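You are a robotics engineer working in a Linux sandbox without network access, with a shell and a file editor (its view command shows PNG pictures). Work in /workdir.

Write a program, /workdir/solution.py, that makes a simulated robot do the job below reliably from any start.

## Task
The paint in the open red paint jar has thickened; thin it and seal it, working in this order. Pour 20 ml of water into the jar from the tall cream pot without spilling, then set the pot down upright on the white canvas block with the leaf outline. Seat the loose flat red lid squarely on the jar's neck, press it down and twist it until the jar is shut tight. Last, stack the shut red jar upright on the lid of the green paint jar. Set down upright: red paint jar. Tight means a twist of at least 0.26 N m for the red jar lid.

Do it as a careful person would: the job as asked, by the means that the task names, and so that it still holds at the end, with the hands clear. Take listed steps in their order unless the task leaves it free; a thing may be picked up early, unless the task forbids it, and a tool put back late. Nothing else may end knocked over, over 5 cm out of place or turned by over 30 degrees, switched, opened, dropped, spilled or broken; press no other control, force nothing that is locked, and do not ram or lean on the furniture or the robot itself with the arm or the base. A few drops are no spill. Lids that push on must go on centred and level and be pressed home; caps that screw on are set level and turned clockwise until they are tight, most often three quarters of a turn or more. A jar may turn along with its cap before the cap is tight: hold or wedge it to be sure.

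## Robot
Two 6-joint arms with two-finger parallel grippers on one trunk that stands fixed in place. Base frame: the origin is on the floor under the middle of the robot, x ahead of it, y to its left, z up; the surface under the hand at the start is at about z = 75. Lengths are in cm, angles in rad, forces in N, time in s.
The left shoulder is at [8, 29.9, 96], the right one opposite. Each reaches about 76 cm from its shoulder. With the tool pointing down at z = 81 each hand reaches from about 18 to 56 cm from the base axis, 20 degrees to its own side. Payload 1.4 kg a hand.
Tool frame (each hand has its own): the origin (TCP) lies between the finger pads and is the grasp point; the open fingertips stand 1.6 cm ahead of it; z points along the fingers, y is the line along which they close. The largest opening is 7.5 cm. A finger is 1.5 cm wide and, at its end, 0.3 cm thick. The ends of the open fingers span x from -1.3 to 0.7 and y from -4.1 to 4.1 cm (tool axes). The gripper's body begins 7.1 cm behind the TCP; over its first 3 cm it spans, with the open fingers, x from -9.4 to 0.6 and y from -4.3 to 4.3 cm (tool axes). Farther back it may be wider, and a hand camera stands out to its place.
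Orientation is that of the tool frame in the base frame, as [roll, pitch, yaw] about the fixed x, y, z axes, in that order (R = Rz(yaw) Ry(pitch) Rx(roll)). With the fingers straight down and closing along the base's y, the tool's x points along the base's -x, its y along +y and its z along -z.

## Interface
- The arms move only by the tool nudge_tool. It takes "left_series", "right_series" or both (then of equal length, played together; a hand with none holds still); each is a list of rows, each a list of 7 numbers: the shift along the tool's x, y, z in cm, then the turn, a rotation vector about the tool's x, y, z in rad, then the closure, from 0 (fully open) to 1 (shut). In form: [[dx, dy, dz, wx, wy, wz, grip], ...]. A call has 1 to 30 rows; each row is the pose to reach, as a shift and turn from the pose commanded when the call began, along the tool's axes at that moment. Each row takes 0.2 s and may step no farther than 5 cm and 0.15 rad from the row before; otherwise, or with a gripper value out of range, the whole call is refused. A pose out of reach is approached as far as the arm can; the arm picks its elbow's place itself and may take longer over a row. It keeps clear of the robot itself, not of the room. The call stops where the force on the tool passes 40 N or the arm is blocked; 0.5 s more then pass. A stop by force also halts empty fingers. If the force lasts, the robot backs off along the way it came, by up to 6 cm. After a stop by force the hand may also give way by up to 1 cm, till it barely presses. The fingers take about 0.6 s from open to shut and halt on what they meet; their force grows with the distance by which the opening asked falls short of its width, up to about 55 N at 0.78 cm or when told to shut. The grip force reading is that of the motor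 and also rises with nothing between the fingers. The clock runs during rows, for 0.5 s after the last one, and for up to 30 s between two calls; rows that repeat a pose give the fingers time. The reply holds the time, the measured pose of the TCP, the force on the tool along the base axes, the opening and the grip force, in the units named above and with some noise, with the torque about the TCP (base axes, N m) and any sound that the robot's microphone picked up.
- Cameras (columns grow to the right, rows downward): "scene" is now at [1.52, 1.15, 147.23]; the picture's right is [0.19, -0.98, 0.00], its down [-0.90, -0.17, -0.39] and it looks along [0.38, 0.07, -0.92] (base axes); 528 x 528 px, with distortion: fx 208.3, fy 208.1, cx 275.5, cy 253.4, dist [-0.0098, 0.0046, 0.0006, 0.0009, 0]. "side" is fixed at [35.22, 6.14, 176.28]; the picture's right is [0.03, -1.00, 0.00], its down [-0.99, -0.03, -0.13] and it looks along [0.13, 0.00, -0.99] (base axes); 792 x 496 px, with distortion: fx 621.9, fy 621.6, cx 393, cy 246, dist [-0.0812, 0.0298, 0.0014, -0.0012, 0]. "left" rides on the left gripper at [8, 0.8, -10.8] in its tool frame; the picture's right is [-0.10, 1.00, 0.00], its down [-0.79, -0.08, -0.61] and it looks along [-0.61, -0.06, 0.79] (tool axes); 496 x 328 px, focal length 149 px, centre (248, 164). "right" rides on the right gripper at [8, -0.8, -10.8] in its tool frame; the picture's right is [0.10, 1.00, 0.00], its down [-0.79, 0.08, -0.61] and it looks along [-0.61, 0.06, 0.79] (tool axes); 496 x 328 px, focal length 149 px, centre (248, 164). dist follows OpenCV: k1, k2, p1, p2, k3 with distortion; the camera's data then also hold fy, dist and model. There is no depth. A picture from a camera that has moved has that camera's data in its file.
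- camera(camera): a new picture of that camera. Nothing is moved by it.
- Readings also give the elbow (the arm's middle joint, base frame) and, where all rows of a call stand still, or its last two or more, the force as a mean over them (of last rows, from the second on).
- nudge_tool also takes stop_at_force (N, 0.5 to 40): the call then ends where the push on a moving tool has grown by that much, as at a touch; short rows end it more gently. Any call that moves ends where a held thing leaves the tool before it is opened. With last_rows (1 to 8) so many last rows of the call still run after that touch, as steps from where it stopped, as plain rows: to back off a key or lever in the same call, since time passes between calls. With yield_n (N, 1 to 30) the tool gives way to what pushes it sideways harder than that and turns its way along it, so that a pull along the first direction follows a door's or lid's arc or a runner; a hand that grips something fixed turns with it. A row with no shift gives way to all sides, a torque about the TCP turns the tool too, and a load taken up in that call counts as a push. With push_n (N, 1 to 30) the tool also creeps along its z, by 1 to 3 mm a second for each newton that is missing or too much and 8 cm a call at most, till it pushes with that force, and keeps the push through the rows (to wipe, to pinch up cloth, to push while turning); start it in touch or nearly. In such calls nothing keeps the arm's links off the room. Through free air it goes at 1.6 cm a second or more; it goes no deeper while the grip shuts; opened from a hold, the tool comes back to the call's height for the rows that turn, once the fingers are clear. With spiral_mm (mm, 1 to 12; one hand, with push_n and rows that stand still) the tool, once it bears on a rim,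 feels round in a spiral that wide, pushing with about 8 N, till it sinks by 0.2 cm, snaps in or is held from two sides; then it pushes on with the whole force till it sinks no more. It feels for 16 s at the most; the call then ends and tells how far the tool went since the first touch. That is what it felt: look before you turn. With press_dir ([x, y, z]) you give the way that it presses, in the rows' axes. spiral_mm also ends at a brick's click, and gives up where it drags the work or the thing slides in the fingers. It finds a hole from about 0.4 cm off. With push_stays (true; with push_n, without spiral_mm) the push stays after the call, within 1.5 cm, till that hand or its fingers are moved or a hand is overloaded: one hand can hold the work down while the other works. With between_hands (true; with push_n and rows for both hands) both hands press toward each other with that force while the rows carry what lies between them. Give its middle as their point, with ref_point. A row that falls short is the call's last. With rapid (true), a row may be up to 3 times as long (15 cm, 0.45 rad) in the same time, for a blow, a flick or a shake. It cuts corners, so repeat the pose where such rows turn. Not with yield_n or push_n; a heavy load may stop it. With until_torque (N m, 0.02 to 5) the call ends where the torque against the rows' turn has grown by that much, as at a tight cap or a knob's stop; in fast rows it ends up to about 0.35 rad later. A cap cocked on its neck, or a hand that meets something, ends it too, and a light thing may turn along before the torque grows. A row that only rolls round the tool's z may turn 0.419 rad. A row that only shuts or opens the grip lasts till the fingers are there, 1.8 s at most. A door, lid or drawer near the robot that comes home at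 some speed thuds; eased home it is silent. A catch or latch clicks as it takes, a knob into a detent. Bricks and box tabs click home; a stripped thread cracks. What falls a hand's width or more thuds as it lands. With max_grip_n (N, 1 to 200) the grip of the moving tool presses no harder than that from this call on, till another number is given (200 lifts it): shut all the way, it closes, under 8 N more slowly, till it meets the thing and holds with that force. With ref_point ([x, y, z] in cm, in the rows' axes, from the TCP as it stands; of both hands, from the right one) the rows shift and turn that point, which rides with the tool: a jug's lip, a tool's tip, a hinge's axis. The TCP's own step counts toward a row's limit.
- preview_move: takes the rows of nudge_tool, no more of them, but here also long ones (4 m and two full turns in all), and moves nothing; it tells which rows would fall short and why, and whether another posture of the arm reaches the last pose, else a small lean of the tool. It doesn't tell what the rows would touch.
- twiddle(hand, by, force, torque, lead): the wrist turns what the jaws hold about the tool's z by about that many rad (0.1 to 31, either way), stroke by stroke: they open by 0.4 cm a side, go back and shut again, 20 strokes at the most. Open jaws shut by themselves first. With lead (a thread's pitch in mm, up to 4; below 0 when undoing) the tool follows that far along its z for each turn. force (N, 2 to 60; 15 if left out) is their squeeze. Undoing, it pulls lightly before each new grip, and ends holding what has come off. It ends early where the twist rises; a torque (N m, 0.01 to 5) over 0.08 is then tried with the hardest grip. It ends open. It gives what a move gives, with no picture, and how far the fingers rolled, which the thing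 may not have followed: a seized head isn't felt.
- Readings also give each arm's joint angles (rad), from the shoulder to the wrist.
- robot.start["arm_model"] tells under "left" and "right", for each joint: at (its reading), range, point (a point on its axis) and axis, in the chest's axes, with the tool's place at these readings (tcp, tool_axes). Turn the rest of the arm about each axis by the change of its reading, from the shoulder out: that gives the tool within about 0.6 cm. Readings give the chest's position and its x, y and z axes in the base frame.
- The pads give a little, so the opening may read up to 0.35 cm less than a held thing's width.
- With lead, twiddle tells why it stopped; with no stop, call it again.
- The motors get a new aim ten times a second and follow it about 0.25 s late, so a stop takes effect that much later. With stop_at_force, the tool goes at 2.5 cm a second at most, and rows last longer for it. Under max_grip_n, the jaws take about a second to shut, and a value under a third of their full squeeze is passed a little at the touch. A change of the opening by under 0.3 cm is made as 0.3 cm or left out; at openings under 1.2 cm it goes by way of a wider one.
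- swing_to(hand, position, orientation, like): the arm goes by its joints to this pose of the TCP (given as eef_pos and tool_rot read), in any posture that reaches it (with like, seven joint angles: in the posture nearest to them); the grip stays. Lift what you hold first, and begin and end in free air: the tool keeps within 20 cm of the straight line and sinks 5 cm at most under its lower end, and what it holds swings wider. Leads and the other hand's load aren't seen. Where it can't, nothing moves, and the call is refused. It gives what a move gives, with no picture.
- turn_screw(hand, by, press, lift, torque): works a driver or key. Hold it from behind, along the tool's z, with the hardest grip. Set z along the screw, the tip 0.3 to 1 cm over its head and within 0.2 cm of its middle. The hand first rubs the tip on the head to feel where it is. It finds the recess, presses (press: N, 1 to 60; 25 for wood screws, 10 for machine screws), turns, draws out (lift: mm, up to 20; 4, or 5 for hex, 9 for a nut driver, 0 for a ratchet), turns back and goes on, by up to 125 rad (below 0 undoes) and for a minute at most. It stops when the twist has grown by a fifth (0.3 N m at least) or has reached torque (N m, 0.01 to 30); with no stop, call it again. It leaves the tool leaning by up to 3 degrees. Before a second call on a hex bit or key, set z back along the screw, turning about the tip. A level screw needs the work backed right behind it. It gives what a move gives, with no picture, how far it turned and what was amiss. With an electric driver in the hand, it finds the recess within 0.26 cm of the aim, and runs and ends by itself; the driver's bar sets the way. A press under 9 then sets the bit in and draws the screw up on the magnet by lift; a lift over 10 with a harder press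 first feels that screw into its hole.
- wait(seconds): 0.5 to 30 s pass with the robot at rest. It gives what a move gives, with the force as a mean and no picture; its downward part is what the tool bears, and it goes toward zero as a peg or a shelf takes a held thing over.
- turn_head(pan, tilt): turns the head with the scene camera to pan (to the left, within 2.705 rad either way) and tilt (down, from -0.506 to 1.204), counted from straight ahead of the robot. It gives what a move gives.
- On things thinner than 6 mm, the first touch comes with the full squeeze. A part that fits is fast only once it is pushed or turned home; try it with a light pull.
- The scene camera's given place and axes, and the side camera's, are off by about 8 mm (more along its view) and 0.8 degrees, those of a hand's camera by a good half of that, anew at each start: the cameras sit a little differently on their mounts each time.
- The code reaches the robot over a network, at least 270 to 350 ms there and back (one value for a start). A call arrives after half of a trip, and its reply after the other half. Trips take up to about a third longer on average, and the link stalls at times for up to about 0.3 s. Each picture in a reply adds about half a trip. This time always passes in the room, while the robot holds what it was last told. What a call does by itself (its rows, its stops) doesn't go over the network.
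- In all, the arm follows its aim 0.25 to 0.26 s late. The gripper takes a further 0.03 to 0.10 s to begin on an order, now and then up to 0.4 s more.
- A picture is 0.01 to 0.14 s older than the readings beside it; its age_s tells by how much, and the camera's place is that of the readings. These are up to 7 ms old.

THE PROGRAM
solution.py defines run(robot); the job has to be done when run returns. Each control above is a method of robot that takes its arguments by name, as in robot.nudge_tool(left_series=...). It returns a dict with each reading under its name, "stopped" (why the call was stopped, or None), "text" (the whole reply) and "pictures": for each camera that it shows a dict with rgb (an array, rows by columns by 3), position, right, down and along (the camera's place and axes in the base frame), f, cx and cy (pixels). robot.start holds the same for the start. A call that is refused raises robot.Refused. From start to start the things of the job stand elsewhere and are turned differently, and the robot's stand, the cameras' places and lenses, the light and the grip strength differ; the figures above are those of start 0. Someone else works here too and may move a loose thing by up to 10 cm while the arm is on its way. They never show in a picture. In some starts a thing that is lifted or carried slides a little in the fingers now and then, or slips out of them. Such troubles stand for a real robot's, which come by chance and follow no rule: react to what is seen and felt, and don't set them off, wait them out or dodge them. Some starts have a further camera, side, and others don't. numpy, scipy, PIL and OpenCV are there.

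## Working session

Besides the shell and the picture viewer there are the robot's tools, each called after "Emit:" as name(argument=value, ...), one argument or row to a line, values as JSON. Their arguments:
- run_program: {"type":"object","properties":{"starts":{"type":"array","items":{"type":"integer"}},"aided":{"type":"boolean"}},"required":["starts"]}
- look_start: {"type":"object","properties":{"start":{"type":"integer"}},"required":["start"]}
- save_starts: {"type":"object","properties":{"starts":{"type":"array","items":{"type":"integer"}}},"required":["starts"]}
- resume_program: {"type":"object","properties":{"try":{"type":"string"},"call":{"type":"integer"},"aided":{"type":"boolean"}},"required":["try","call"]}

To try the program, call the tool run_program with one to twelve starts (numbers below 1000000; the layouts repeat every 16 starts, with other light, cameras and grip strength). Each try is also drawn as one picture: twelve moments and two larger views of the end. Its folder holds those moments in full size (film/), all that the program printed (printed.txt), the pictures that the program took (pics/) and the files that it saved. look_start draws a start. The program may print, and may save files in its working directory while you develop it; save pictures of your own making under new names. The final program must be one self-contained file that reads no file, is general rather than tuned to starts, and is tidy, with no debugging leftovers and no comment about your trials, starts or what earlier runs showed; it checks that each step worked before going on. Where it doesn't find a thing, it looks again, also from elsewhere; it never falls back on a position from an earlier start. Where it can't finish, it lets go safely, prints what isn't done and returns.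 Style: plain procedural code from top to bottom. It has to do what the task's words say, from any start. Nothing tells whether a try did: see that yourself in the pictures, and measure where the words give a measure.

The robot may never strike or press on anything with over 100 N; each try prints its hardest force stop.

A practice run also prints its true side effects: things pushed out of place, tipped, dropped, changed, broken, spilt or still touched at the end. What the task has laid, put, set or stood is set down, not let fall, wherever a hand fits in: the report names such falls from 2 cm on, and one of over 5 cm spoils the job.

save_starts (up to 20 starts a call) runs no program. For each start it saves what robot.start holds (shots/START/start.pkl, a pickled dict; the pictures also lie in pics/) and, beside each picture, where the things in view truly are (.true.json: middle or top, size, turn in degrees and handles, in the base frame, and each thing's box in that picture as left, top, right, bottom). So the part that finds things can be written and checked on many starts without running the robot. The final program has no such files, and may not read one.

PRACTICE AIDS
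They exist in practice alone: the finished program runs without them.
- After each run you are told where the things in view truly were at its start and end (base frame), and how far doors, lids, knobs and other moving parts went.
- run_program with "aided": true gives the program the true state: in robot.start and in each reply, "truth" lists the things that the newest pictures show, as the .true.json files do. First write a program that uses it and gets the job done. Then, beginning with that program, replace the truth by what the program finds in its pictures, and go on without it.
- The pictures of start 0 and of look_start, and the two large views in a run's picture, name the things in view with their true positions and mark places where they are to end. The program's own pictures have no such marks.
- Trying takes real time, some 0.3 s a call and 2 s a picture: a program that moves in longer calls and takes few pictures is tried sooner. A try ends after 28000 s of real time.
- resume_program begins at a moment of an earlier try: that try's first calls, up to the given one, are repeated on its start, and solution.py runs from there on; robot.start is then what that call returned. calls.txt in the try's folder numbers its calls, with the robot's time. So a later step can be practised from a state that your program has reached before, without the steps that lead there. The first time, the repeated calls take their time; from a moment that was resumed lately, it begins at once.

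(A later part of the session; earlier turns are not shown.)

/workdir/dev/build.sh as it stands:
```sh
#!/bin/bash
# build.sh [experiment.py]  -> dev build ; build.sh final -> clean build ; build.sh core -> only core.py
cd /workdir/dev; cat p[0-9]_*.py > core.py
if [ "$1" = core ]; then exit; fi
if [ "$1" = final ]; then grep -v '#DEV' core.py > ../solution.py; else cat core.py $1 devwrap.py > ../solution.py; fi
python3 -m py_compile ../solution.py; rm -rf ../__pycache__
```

```bash
cd /workdir/dev; cat p7_pour.py p8_gauge.py p8_seal.py p9_run.py
```

```text
# ---------------------------------------------------------------- pouring

TILTS = np.array([0.0, 0.3, 0.6, 0.9, 1.15, 1.3, 1.47])


def pouring_poses(load, foot, heading, swing, tilt, gap=0.0):
    """Poses that roll the held pot over the near rim of the jar at `foot`, till its lip is low over the mouth."""
    tilt = np.asarray(tilt, float)
    heading = heading - swing * np.interp(tilt, (0, 0.9), (1, 0))
    gap, overhang = gap + np.interp(tilt, (0, 1.15), (1.5, 0.7)), np.interp(tilt, (0, 1.15, 1.5), (5.7, 3.4, 2.85))
    ahead = overhang * np.sin(tilt) - gap * np.cos(tilt) - 2.6
    up = overhang * np.cos(tilt) + gap * np.sin(tilt) + JAR.height
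    lip = foot + ahead[..., None] * level_way(heading) + up[..., None] * UP
    in_hand = load.foot + np.array([POT.radius, 0, POT.height]) @ tool_axes(0, load.pitch)
    return poses_at(lip - tool_axes(heading, load.pitch + tilt) @ in_hand, heading, load.pitch + tilt)


def watching_pose(arm, foot, side, others):
    """A pose from which the camera looks level at the jar from that side, clear of the other arm's balls, or None."""
    distance, height, askew, pitch = choices((15, 18, 21, 24), (4.0, 5.5), (-0.75, -0.55, 0.55, 0.75), (0.5, 0.65, 0.8))
    eyes = foot + distance[:, None] * level_way(side) + height[:, None] * UP
    poses = poses_at(eyes - tool_axes(side + np.pi + askew, pitch) @ arm.mount[0], side + np.pi + askew, pitch)
    bodies = solids(JAR, POT)
    scores = merits(arm, poses[:, None], solids(JAR) + [solid(foot, JAR.height, JAR.radius + 1)], 0.0, others=others)
    lines = np.linspace(foot + 2 * UP + 2.5 * AROUND[::12, None], eyes, 12).transpose(2, 0, 1, 3).reshape(len(eyes), -1, 3)
    clear = np.min([gap_to(body, lines).min(1) for body in bodies], 0) > 0.3
    scores = np.where(clear & (scores > 1.2), scores + 4 - distance * np.cos(askew) / 6 - height / 10, 0)
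    return poses[scores.argmax()] if scores.max() > 0 else None


def pouring_plan(pourer, load, foot, bare):
    """How to pour into the jar at `foot` while the other hand watches it, from near the heading `bare` if given; or None."""
    headings, swings = choices(HEADINGS, (-0.8, -0.4, 0.0, 0.4, 0.8))
    poses = pouring_poses(load, foot, headings[:, None], swings[:, None], TILTS)
    scores = merits(pourer, poses, solids(JAR, POT), load.width, load) - 0.1 * abs(swings)
    for n in np.argsort(-scores)[:min(4, (scores > 1.0).sum())]:
        others = arm_balls(pourer, joints_for(pourer, poses[n])[0], load.width, load) + (0, 0, 0, ARM_MARGIN)
        sides = headings[n] + np.array([0.7, -0.7, 0.95, -0.95, 0.5, -0.5])
        if bare is not None:
            sides = [side for side in sorted(sides, key=lambda side: abs(wrapped(side - bare))) if abs(wrapped(side - bare)) < 0.6]
        for side in sides:
            watching = watching_pose(mate_of(pourer), foot, side, others)
            if watching is not None:
                return SimpleNamespace(pourer=pourer, load=load, foot=foot, heading=headings[n], swing=swings[n], side=side, watching=watching)
    return None


def work_spots(capper):
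    """Bare spots for the jar, those first that suit both the hand that will cap it and the other one."""
    spots = bare_spots(JAR)
    misfit = abs(length(spots[:, :2] - capper.base[:2]) - 41) + abs(length(spots[:, :2] - mate_of(capper).base[:2]) - 47)
    return spots[np.argsort(misfit)[:80]]


def canvas_places():
    """Places on the canvas for the pot, the middle first."""
    along, across = choices((0, -1.5, 1.5, -3, 3), (0, -1.3, 1.3))
    return CANVAS.foot + np.c_[along, across, np.full(len(along), CANVAS.height)] @ about(2, CANVAS.yaw).T


def plan_pouring():
    """Choose the hand and grip for the pot and the place and turn for the jar, as it stands if that will do."""
    grips = []
    for arm in world.arms:
        for pitch in POT.pitches[:3]:
            load = make_load(POT, pitch, POT.grip)
            taking, leaving = handholds(arm, load, [POT.foot])[0], handholds(arm, load, canvas_places())
            if taking.max() > 0.8:
                grips.append((taking.max() + max(leaving.max(), 0) - pitch - length(CANVAS.foot - arm.base) / 100, arm, load, HEADINGS[taking.argmax()]))
    places = [(JAR.foot, JAR.yaw)] + [(spot, None) for spot in work_spots(nearest_arms(LID.foot)[0])]
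    for _, arm, load, taking in sorted(grips, key=lambda grip: -grip[0]):
        for foot, bare in places:
            plan = pouring_plan(arm, load, foot, bare)
            if plan:
                plan.taking, plan.ready = taking, bare is not None
                return plan
    raise Trouble("no way to pour from the pot into the jar")


# ---------------------------------------------------------------- watching the jar fill

HEIGHTS = np.arange(0.8, 3.4, 0.02)
WANTED = 20.0
FLOW = 300.0                                # the most that leaves the pot for each rad of further tilt
BORE = 24.0                                 # the jar's inner cross-section, in square cm


def jar_shift(view):
    """How far, across the view and up, a level picture shows the jar's red ring and paint from where they should be."""
    across = level_way(heading_of(view.position - JAR.foot) + np.pi / 2)
    aside, up = choices(np.arange(-4, 4, 0.06), np.arange(-0.7, 0.7, 0.02))
    feet = JAR.foot + aside[:, None] * across + up[:, None] * UP
    ends = np.array([-2.85, 2.85, -2.25, 2.25])[:, None] * across
    points = np.r_[ends * 1.08 + 1.2 * UP, np.r_[ends, 2.45 * AROUND[::2]] + 4.7 * UP]
    over, red, under = [sample(tints(view.rgb)[0], project(view, feet[:, None] + points + rise * UP)) for rise in (0.45, 0, -0.45)]
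    ridges = red - np.maximum(over, under)
    scores = ridges[:, 8:].mean(1) + np.c_[red[:, :4], np.maximum(ridges[:, 4:8], 0)] @ np.tile((-0.2, -0.2, 0.2, 0.2), 2)
    n = scores.argmax()
    print(f"ring {aside[n]:.2f} {up[n]:.2f} {ridges[n, 8:].mean():.2f} {scores[n]:.2f}")  #DEV
    if abs(aside[n]) > 1.1 or ridges[n, 8:].mean() < 0.08:
        raise Trouble("the red jar isn't where it was")
    return feet[n] - JAR.foot


def watch(arm, shift):
    """A picture by the watching hand, placed so that it shows the jar where the pouring hand found it."""
    view = look(arm.name)
    view.position = view.position - shift
    return view


def liquid_level(view):
    """The height at which the liquid meets the dark back of the label, seen through the jar's bare side."""
    ways = level_way(heading_of(JAR.foot - view.position) + np.linspace(-0.75, 0.75, 25))
    wall = JAR.foot + 2.7 * ways + HEIGHTS[:, None, None] * UP
    glow = sample_finely(view.rgb.astype(np.float32), project(view, wall)) @ (2, -1, 0)
    steps = -ndimage.gaussian_filter1d(np.median(glow, 1), 3, axis=0, order=1)
    near = steps * (abs(HEIGHTS - HEIGHTS[steps.argmax()]) < 0.2)
    print(f"({steps.max():.1f}/{(steps - near).max():.1f})", end=" ")  #DEV
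    return np.average(HEIGHTS, weights=np.maximum(near - 0.4 * near.max(), 0))


def gauge(view):
    """Reckon what has been poured from how far the level has risen."""
    level = liquid_level(view)
    if not world.levels or level < np.mean(world.levels) + 0.05:
        world.levels.append(level)
    world.poured = BORE * (level - np.mean(world.levels))
    print(f"level {level:.2f} poured {world.poured:.1f}")  #DEV


def pot_shift(view, arm):
    """How far the held pot has slid between the fingers, in the tool frame, from where a picture shows its rim; and a score."""
    position, axes = forward(arm, arm.joints)
    upright = axes @ tool_axes(0, arm.load.pitch).T
    ahead, up = choices(np.arange(-2, 2, 0.05), np.arange(-2, 2, 0.05))
    shifts = np.c_[ahead, 0 * up, up] @ upright.T
    mouths = position + axes @ arm.load.foot + POT.height * upright[:, 2] + shifts[:, None]
    light = np.log(view.rgb.astype(np.float32) + 8)
    inside, rim, outside = [sample_finely(light, project(view, mouths + radius * AROUND @ upright.T)) for radius in (3.0, 3.35, 3.7)]
    edges = np.minimum((rim - inside).mean(-1), length(rim - outside))
    scores = np.tanh(edges / 0.15).mean(1) - 0.03 * length(shifts)
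    world.dbg = mouths[scores.argmax()] + 3.36 * AROUND @ upright.T  #DEV
    return shifts[scores.argmax()] @ axes, scores.max()


def pour(plan):
    """Tip the held pot step by step till the level in the jar has risen by 20 ml."""
    arm, watcher = plan.pourer, mate_of(plan.pourer)
    path = (JAR.foot, plan.heading, plan.swing)
    travel(arm, pouring_poses(arm.load, *path, 0, gap=0.6), CARRYING_SPEED)
    set_jaws(watcher, 0)
    travel(watcher, plan.watching)
    pause(1.0)
    shift = jar_shift(look(watcher.name))
    try:
        glide(arm, *pouring_poses(arm.load, *path, TILTS[1:5], gap=0.8), speed=10)
        pause()
        view = watch(watcher, shift)
        gauge(view)
        slid, score = pot_shift(view, arm)
        print(f"pot shift {slid @ tool_axes(0, arm.load.pitch).T} score {score:.2f}")  #DEV
        if score > 0.3 and length(slid) > 0.5:
            arm.load.foot = arm.load.foot + slid
        tilt = 1.19
        glide(arm, pouring_poses(arm.load, *path, tilt), speed=4)
        settle(arm, pouring_poses(arm.load, *path, tilt))
        while world.poured < WANTED - 1.5:
            tilt += np.clip((WANTED - 0.5 - world.poured) / FLOW, 0.006, 0.04)
            if tilt > 1.65:
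                raise Trouble("no more water comes from the pot")
            glide(arm, pouring_poses(arm.load, *path, tilt), speed=6)
            pause(2.5)
            print(f"tilt {tilt:.3f} is {pose_of(arm)[4] - arm.load.pitch:.3f}", end=" ")  #DEV
            gauge(watch(watcher, shift))
    finally:
        if arm.load:
            tilts = TILTS[TILTS < pose_of(arm)[4] - arm.load.pitch - 0.05][::-1]
            glide(arm, *pouring_poses(arm.load, *path, np.r_[tilts, 0], gap=0.6), speed=12)
    gauge(watch(watcher, shift))
    print(f"poured {world.poured:.0f} ml")
    park(watcher)


# ---------------------------------------------------------------- shutting the jar

SEAT = 4.9                                  # the height of the shut lid's lower edge over the jar's foot
STROKE = np.linspace(1.7, -1.7, 7)          # the hand's headings in a clockwise stroke, from the arm's bearing
TIGHT = 0.6                                 # the twist to be read, in N m: what is asked for, the wrists' friction and a reserve


def twist_merits(arm, feet):
    """Merits of making a whole stroke on the lid of the jar at each of `feet`."""
    headings = heading_of(feet - arm.base)[:, None] + STROKE
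    return merits(arm, poses_at(feet[:, None] + 8 * UP, headings, np.pi / 2), solids(JAR, LID), LID.opening)


def choose_capper():
    """The hand that takes the lid from above and twists it on.  Lid and jar are moved where that needs it."""
    load = make_load(LID, np.pi / 2, LID.grip)
    for _ in range(3):
        arms = [arm for arm in nearest_arms(JAR.foot) if handholds(arm, load, [LID.foot]).max() > 0]
        for arm in arms:
            if twist_merits(arm, JAR.foot[None])[0] > 1.1 and meeting(arm):
                return arm, load
        if arms:
            spots = work_spots(arms[0])
            bring(JAR, spots[twist_merits(arms[0], spots) > 1.5][:1])
        else:
            bring(LID, work_spots(nearest_arms(LID.foot)[0])[:20])
    raise Trouble("no hand reaches both the lid and the jar from above")


def touch_down(arm, pose):
    """Lower the held lid from just over a pose till it bears lightly.  Returns the hand's height."""
    bear(arm, LID.weight)
    glide(arm, moved(pose, up=0.5), speed=3)
    settle(arm, moved(pose, up=0.5), within=0.1, tries=2)
    glide(arm, moved(pose, up=-0.1), speed=1.5)
    bear(arm, -4)
    print(f"touch {pose_of(arm)[:3] - pose[:3]}")  #DEV
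    return pose_of(arm)[2]


def seat_lid(arm):
    """Feel the height of the jar's rim, then set the held lid down round the middle till it sinks over the neck."""
    heading = heading_of(JAR.foot - arm.base) + STROKE[0]
    for _ in range(3):
        view = sight(arm, JAR, poses_at(JAR.foot, heading, np.pi / 2))
        position, axes = forward(arm, view.joints)
        foot, score = locate(view, LID, position + axes @ arm.load.foot, reach=1.0)
        print(f"lid in hand {arm.load.foot} {(foot - position) @ axes} {score:.2f}")  #DEV
        if score > 0.2:
            arm.load.foot = (foot - position) @ axes
        mouth = JAR.foot + JAR.height * UP
        beside = placing_pose(arm.load, mouth + 0.8 * level_way(heading + np.pi / 2), heading)
        travel(arm, moved(beside, up=2), CARRYING_SPEED)
        rim = touch_down(arm, beside)
        for n in range(10 * (abs(rim - beside[2]) < 0.9)):
            pose = placing_pose(arm.load, mouth + 0.09 * np.sqrt(n) * level_way(2.4 * n), heading)
            if touch_down(arm, moved(pose, up=rim - beside[2])) < rim - 0.4:
                return
        bear(arm, LID.weight)
        glide(arm, moved(pose_of(arm), up=2), speed=3)
    raise Trouble("the lid doesn't go down over the neck")


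def screw_on(arm):
    """Press the seated lid and turn it most of the way down its thread; the hand then has the jar by its lid."""
    bear(arm, -8)
    JAR.foot = at_height(carried_foot(arm), TABLE)
    poses = placing_pose(arm.load, carried_foot(arm), heading_of(JAR.foot - arm.base) + STROKE)
    arm.load.foot = arm.load.foot + (0, 0, carried_foot(arm)[2] - TABLE - 0.3)
    arm.load.thing = JAR
    set_capped(True)
    glide(arm, *poses[1:], speed=15, slack=True)
    print(f"twisted: {pose_of(arm) - poses[-1]} T {arm.torque} F {arm.force}")  #DEV
    bear(arm, 0)


def lid_hold():
    """The jar, held from above by its lid."""
    load = make_load(JAR, np.pi / 2, SEAT + LID.grip)
    load.width = 2 * LID.radius
    return load


def set_capped(capped):
    """With its lid on, the jar is one thing with it."""
    world.capped, LID.foot = capped, None
    JAR.height, JAR.rims = (SEAT + LID.height, [(LID.radius, SEAT + LID.height, SEAT, 1)]) if capped else (6.0, RING)


def meeting(capper):
    """Where to lift the jar by its lid, and the pose in which the other hand, level, can then take its body; or None."""
    holder, bodies = mate_of(capper), solids(JAR)
    shifts = np.stack(choices(np.arange(-18, 19, 3), np.arange(-18, 19, 3), (9.0, 10.5, 12.0)), 1)
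    for foot in JAR.foot + shifts[np.argsort(length(shifts[:, :2]) + 4 * shifts[:, 2])]:
        holds = poses_at(foot + 1.7 * UP, HEADINGS, 0.1)
        twists = placing_pose(lid_hold(), foot, HEADINGS[:, None] + (0.8, 0.35, -0.1, -0.6))
        coming = np.stack([moved(holds, back=share * APPROACH) for share in (0, 0.5, 1)], 1)
        scores = np.minimum(merits(holder, coming, bodies, FULL_OPENING) + 0.3, merits(capper, twists, bodies, LID.opening))
        for n in np.argsort(-scores)[:(scores > 1.3).sum() * (map_value(world.table, foot[None])[0] > 6)]:
            others = arm_balls(capper, joints_for(capper, twists[n])[0], LID.opening).reshape(-1, 4)
            balls = arm_balls(holder, joints_for(holder, holds[n])[0], FULL_OPENING)
            gaps = cdist(balls[:, :3], others[:, :3]) - balls[:, 3:] - others[:, 3]
            if gaps[(balls[:, 3:] > 1.5) | (others[:, 3] > 1.5)].min() > 2:
                return foot, holds[n]
    return None


def twist(capper, foot, heading):
    """Turn the lid by one stroke while the other hand holds the jar.  Returns the twist that is read at its end."""
    holder, turned, torque = mate_of(capper), 0.0, 0.0
    while turned < 1.4 and torque < TIGHT:
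        turned += 0.06 if torque > 0.25 else 0.14
        glide(capper, placing_pose(capper.load, foot, heading - turned), speed=4, slack=True)
        pause()
        torque = (capper.torque[2] - holder.torque[2]) / 2
        print(f"turned {turned:.2f} twist {torque:.2f}") if torque > 0.2 or turned > 1.39 else 0  #DEV
    bear(capper, JAR.weight)
    return torque


def tighten(capper):
    """Lift the jar by its lid, hold its body with the other hand and twist till the lid is tight."""
    holder, place = mate_of(capper), meeting(capper)
    if not place:
        raise Trouble("the hands can't meet at the jar")
    foot, hold = place
    print(f"meeting {foot} {hold}")  #DEV
    first = placing_pose(capper.load, foot, hold[3] + 0.8)
    set_jaws(holder, FULL_OPENING)
    capper.weight = JAR.weight
    glide(capper, moved(pose_of(capper), up=CARRYING_HEIGHT), speed=3)
    travel(capper, first, CARRYING_SPEED)
    settle(capper, first)
    travel(holder, moved(hold, back=APPROACH))
    glide(holder, moved(hold, back=4.5), speed=5)
    settle(holder, moved(hold, back=4.5))
    glide(holder, hold, speed=4)
    for _ in range(6):
        settle(holder, hold, within=0.25)
        if not grip(holder, 2 * JAR.radius):
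            if holder.opening < 2 * JAR.radius:
                set_capped(False)
                capper.load, capper.weight = make_load(LID, np.pi / 2, LID.grip), LID.weight
            raise Trouble(f"the {holder.name} hand missed the jar")
        torque = twist(capper, foot, first[3])
        set_jaws(holder, FULL_OPENING)
        if torque >= TIGHT:
            print(f"the lid is tight: {torque:.2f} N m read")
            glide(holder, moved(pose_of(holder), back=APPROACH), speed=5)
            return park(holder)
        glide(capper, first, speed=12, slack=True)
        settle(capper, first)
    raise Trouble("the lid doesn't get tight")


# ---------------------------------------------------------------- the job

def wake_up(robot):
    """Clear the view, then find out from pictures of the table where the hands and cameras truly are."""
    world.robot = robot
    world.left, world.right = world.arms = [make_arm(name, robot.start) for name in ("left", "right")]
    for arm in world.arms:
        if pose_of(arm)[2] < 95:
            sweep_to(arm, pose_of(arm) + (-3, 0, 7, 0, 0))
        sweep_to(arm, parking_pose(arm))
    views = [overview()]
    for _ in range(2):
        views += hand_views()
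        if calibrate(views):
            return
    raise Trouble("the pictures of the table don't agree")


def check_canvas():
    """Make sure from close by that the canvas found is the one with the leaf."""
    if not may_show_leaf(sight(nearest_arms(CANVAS.foot)[0], CANVAS), CANVAS):
        world.wrong_canvases.append(CANVAS.foot)
        raise Trouble("that canvas shows no leaf")


def ready_jar():
    """Stand the jar where it can be filled, its bare side towards the watching hand.  Returns the plan for pouring."""
    arm = nearest_arms(JAR.foot)[0]
    for _ in range(4):
        sight(arm, JAR)
        plan = plan_pouring()
        print(f"plan {plan.pourer.name} p{plan.load.pitch} {plan.foot} {plan.ready} h {plan.heading:.2f} sw {plan.swing} side {plan.side:.2f} bare {JAR.yaw:.2f}")  #DEV
        if plan.ready:
            return plan
        arm = bring(JAR, [plan.foot], plan.side)
    raise Trouble("the jar can't be stood ready for pouring")


def thin_paint():
    if world.poured < WANTED - 2.5:
        check_canvas()
        plan = ready_jar()
        sight(plan.pourer, JAR)
        pick_up(plan.pourer, plan.load, plan.taking)
        pour(plan)
    if abs(world.poured - WANTED) > 2.5:
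        print(f"the level shows {world.poured:.0f} ml instead of {WANTED:.0f} ml")


def put_pot_away():
    arm = bring(POT, canvas_places())
    sight(arm, POT)
    print(f"pot on canvas at {(POT.foot - CANVAS.foot) @ about(2, CANVAS.yaw)}")  #DEV
    if (abs((POT.foot - CANVAS.foot) @ about(2, CANVAS.yaw))[:2] > np.subtract(CANVAS.half, POT.radius - 0.5)).any():
        raise Trouble("the pot doesn't stand wholly on the canvas")


def shut_jar():
    if world.capped:
        spots = work_spots(nearest_arms(JAR.foot)[0])
        arm = nearest_arms(JAR.foot)[0]
        if twist_merits(arm, JAR.foot[None])[0] < 1.1:
            bring(JAR, spots[twist_merits(arm, spots) > 1.5][:1])
        pick_up(arm, lid_hold(), heading_of(JAR.foot - arm.base), lift=0)
    else:
        arm, load = choose_capper()
        pick_up(arm, load, HEADINGS[handholds(arm, load, [LID.foot]).argmax()])
        seat_lid(arm)
        screw_on(arm)
    tighten(arm)


def stack_jar():
    move = take_for(JAR, [GREEN.foot + GREEN.height * UP])
    sight(move.arm, GREEN, placing_pose(move.arm.load, move.foot, move.leaving))
    set_down(move.arm, GREEN.foot + GREEN.height * UP, move.leaving)
    sight(move.arm, JAR)
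    print(f"stacked off by {JAR.foot - GREEN.foot}")  #DEV
    if length(JAR.foot[:2] - GREEN.foot[:2]) > 1.5:
        raise Trouble("the red jar doesn't stand in the middle of the green lid")


def back_off(arm):
    """Take an empty hand away from whatever it is at."""
    arm.weight = 0.0
    if arm.closure > 0 and arm.opening > 1:
        bear(arm, 0)
        set_jaws(arm, FULL_OPENING)
    if pose_of(arm)[2] < 92:
        for back, up in ((8, 0), (5, 0), (2, 4), (0, 6)):
            if joints_for(arm, moved(pose_of(arm), up, back))[1] > 0:
                return glide(arm, moved(pose_of(arm), up, back), speed=5, slack=True)


def put_back(arm):
    """Stand what a hand holds where it came from, or else on the nearest bare spot."""
    thing = arm.load.thing
    spots = bare_spots(thing, gap=2.0)
    bring(thing, [thing.foot, *spots[np.argsort(length(spots - thing.foot))[:15]]])


def make_safe():
    """Put down what is held and clear both hands, the empty ones first."""
    for arm in sorted(world.arms, key=lambda arm: arm.load is not None):
        for action in (put_back, put_back) * bool(arm.load) + (back_off, park):
            try:
                if bool(arm.load) == (action is put_back):
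                    action(arm)
            except (Trouble, world.robot.Refused) as trouble:
                print(trouble)


def run(robot):
    steps = [(thin_paint, "pouring 20 ml of water into the red jar", THINGS),
             (put_pot_away, "standing the pot on the leaf canvas", THINGS),
             (shut_jar, "shutting the red jar tight", [LID, JAR, GREEN]),
             (stack_jar, "stacking the red jar on the green jar", [JAR, GREEN])]
    troubles, surveyed = 0, False
    wake_up(robot)
    while steps and troubles < 8:
        step, _, things = steps[0]
        try:
            if not surveyed:
                survey([thing for thing in things if not (thing is LID and world.capped) and not held(thing)])
                surveyed = True
            step()
            steps.pop(0)
        except (Trouble, robot.Refused) as trouble:
            print(trouble)
            troubles, surveyed = troubles + 1, False
            make_safe()
    make_safe()
    print("not done: " + "; ".join(text for _, text, _ in steps) if steps else "done")
```

```bash
cd /workdir/dev; cat devwrap.py off.py fake.py t37.py lg.py tail.sh; ls ../runs | tail -30
```

```text
# ================= dev wrapper: record / replay =================
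import pickle as _pk, traceback as _tb, os as _os, time as _tm
class _Rec:
    def __init__(s, robot, replay=None):
        s.r=robot; s.log=[]; s.Refused=robot.Refused; s.start=robot.start; s.old=[]
        if replay:
            D=_pk.load(open(f'/workdir/runs/{replay[0]}/log.pkl','rb')); s.start=D['start']; s.old=D['log'][:replay[1]]
        s.truth={o['name']:o for o in s.start.get('truth',[])}
    def __getattr__(s,name):
        def call(**kw):
            k=len(s.log)
            if k<len(s.old):
                e=s.old[k]
                if e['name']!=name: raise SystemExit(f'replay mismatch at {k+1}: {name} vs {e["name"]}')
                r=e['reply']
            else:
                try: r=getattr(s.r,name)(**kw)
                except s.Refused as x: r=x.args; print('  REFUSED',name,x)
            s.log.append(dict(name=name,kw=kw,reply=r))
            if isinstance(r,tuple): raise s.Refused(*r)
            for o in r.get('truth',[]): s.truth[o['name']]=o
            if k>=len(s.old):
                if r.get('stopped'): print(f'  [{k+1}] STOPPED',r['stopped'])
                for key in r:
                    if key not in _KNOWN and not any(key.endswith(e) for e in _ENDS): print(f'  [{k+1}]',key,':',r[key])
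            return r
        return call
_KNOWN={'stopped','text','time_s','chest position','chest axes','head pan, tilt','truth','pictures','taken'}
_ENDS=('_eef_pos','_tool_rot','_ft_force','_ft_torque','_gripper_width','_gripper_force','joint angles','_elbow','mean force',"z of")
_main=globals().get('experiment') or run
def run(robot):
    import builtins
    np.set_printoptions(precision=2,suppress=True,linewidth=200)
    rec=_Rec(robot,globals().get('REPLAY')); t=_tm.process_time()
    globals()['print']=lambda *a,**k: len(rec.log)>=len(rec.old) and builtins.print(f'#{len(rec.log)}',*a,**k)
    try: _main(rec)
    finally:
        _pk.dump(dict(start=rec.start,log=rec.log),open('log.pkl','wb')); print('cpu',round(_tm.process_time()-t))
# offline helpers
import core,pickle,os,numpy as np,cv2
from core import *
from common import crop
np.set_printoptions(precision=2,suppress=True,linewidth=200)
def setup(run,ncal=15,cache=True):
    D=pickle.load(open(f'/workdir/runs/{run}/log.pkl','rb'))
    world.head_error=np.zeros(6); world.left,world.right=world.arms=[make_arm(n,D['start']) for n in('left','right')]
    V=[]; T={o['name']:o for o in D['start'].get('truth',[])}
    for k,e in enumerate(D['log']):
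        if e['name']=='camera':
            v=make_view(e['kw']['camera'],e['reply']['pictures'][e['kw']['camera']]); v.call=k+1
            T=dict(T); T.update({o['name']:o for o in e['reply'].get('truth',[])}); v.truth=T; V.append(v)
    f=f'/workdir/dev/cache/{run}.pkl'; os.makedirs('/workdir/dev/cache',exist_ok=True)
    if cache and os.path.exists(f): apply_errors(pickle.load(open(f,'rb')),[])
    else:
        calibrate(V[:ncal])
        pickle.dump(np.r_[np.concatenate([np.r_[a.offsets,a.sag,a.mount[0]-a.read_mount[0],turn_vector(a.mount[1]@a.read_mount[1].T)] for a in world.arms]),world.head_error],open(f,'wb'))
    for v in V: place_view(v)
    return D,V,T
def save(rows,name='m.png'):
    rows=[np.hstack(r) for r in rows]; w=max(r.shape[1] for r in rows)
    cv2.imwrite('/workdir/dev/'+name,np.vstack([cv2.copyMakeBorder(r,0,0,0,w-r.shape[1],0) for r in rows])[:,:,::-1])
def zoom(v,P,r,size,pts=(),im=None):
    c=project(v,np.asarray(P,float)) if len(P)==3 else np.array(P); out=crop(v.rgb if im is None else im,c,r,size)
    for Q,col in pts:
        for u in project(v,np.asarray(Q,float)).reshape(-1,2): cv2.circle(out,tuple(np.round((u-c+r)*size/(2*r)).astype(int).tolist()),1,col,-1)
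    return out
def circ(c,r,z,n=40): return at_height(c,z)+r*level_way(np.arange(n)*2*np.pi/n)
import core,pickle,json,glob,numpy as np
from core import *
np.set_printoptions(precision=2,suppress=True,linewidth=200)
NAMES=dict(zip([t.name for t in THINGS],('red jar lid','red paint jar','brush pot','green paint jar','leaf canvas block')))
def layout(n):
    S=pickle.load(open(f'/workdir/shots/{n}/start.pkl','rb')); T={}
    for f in glob.glob(f'/workdir/shots/{n}/pics/*.true.json'):
        d=json.load(open(f)); d=d if isinstance(d,list) else d.get('things',d)
        for o in d: T[o['name']]=o
    world.left,world.right=world.arms=[make_arm(n,S) for n in('left','right')]
    for a in world.arms: a.joints=a.aim=joints_for(a,parking_pose(a))[0]
    for t in THINGS: t.foot=at_height(T[NAMES[t.name]]['centre'],75)
    CANVAS.yaw=np.radians(T['leaf canvas block']['yaw']); JAR.yaw=np.radians(T['red paint jar']['yaw']+90)
    return S,T
import os
def charts(n):
    """table/clutter charts from a recorded run of the same layout, or a plain table"""
    import off,ds
    r=[r for r in ds.RUNS[:-1] if int(r.split('start')[1])%16==n]
    f=f'cache/chart{n}.pkl'
    if not os.path.exists(f):
        D,V,T=off.setup(r[0] if r else ds.RUNS[3 if n==13 else 6]); v=V[0]
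        for a in world.arms: read_arm(a,D['log'][v.call-2]['reply'])
        for t in THINGS: t.foot=None
        chart_table(v); [search(v,t) for t in THINGS]; chart_clutter(v)
        pickle.dump((world.table,world.clutter,world.bare),open(f,'wb'))
    world.table,world.clutter,world.bare=pickle.load(open(f,'rb')); world.head_error=np.zeros(6)
from off import *
import sys
D,V,T=setup(sys.argv[1]); a=getattr(world,sys.argv[4]); last=None
for k in range(int(sys.argv[2]),min(int(sys.argv[3]),len(D['log']))+1):
    e=D['log'][k-1]
    if e['name']=='camera' or isinstance(e['reply'],tuple): continue
    read_arm(a,e['reply']); T={o['name']:o for o in e['reply'].get('truth',[])}
    s=' '.join(f"{T[n]['centre']} y{T[n]['yaw']:.0f} t{T[n]['tilt']}" for n in sys.argv[5:] if n in T)
    if s!=last: print(k,pose_of(a),a.opening,'Fz',a.force[2],s)
    last=s
import sys,pickle,numpy as np
np.set_printoptions(precision=2,suppress=True,linewidth=220)
D=pickle.load(open(f'/workdir/runs/{sys.argv[1]}/log.pkl','rb'))
arms=sys.argv[4].split(',') if len(sys.argv)>4 else ['left','right']
for k in range(int(sys.argv[2]),min(int(sys.argv[3]),len(D['log']))+1):
    e=D['log'][k-1]; r=e['reply']
    if e['name']=='camera' or isinstance(r,tuple): continue
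    s=f"{k} {e['name'][:5]} t{r['time_s']:.1f} "
    for key,v in e['kw'].items(): s+=(f"{key[0]}[{len(v)}]{np.array(v[-1])} " if key.endswith('series') else f'{key}={v} ')
    for a in arms: s+=f"| {np.array(r[a+'_eef_pos'])} F{np.array(r[a+'_ft_force'])} T{np.array(r[a+'_ft_torque'])} w{r[a+'_gripper_width']} "
    print(s)
#!/bin/bash
# tail.sh run [pattern to drop]
grep -v -E "^#[0-9]+ (ring|step|wood on|${2:-zzz})" /workdir/runs/$1*/printed.txt | cut -c1-150
025_start13
026_start13
027_start96
027_start97
028_start100
028_start101
028_start102
028_start103
028_start104
028_start105
028_start106
028_start107
028_start108
028_start110
028_start98
028_start99
029_start13
030_start103
031_start103
032_start103
032_start104
033_start103
033_start104
034_start103
035_start103
036_start100
036_start101
036_start96
036_start98
037_start96
```

```bash
cd /workdir/dev; ./build.sh x0.py
```

```text
(no output)
```

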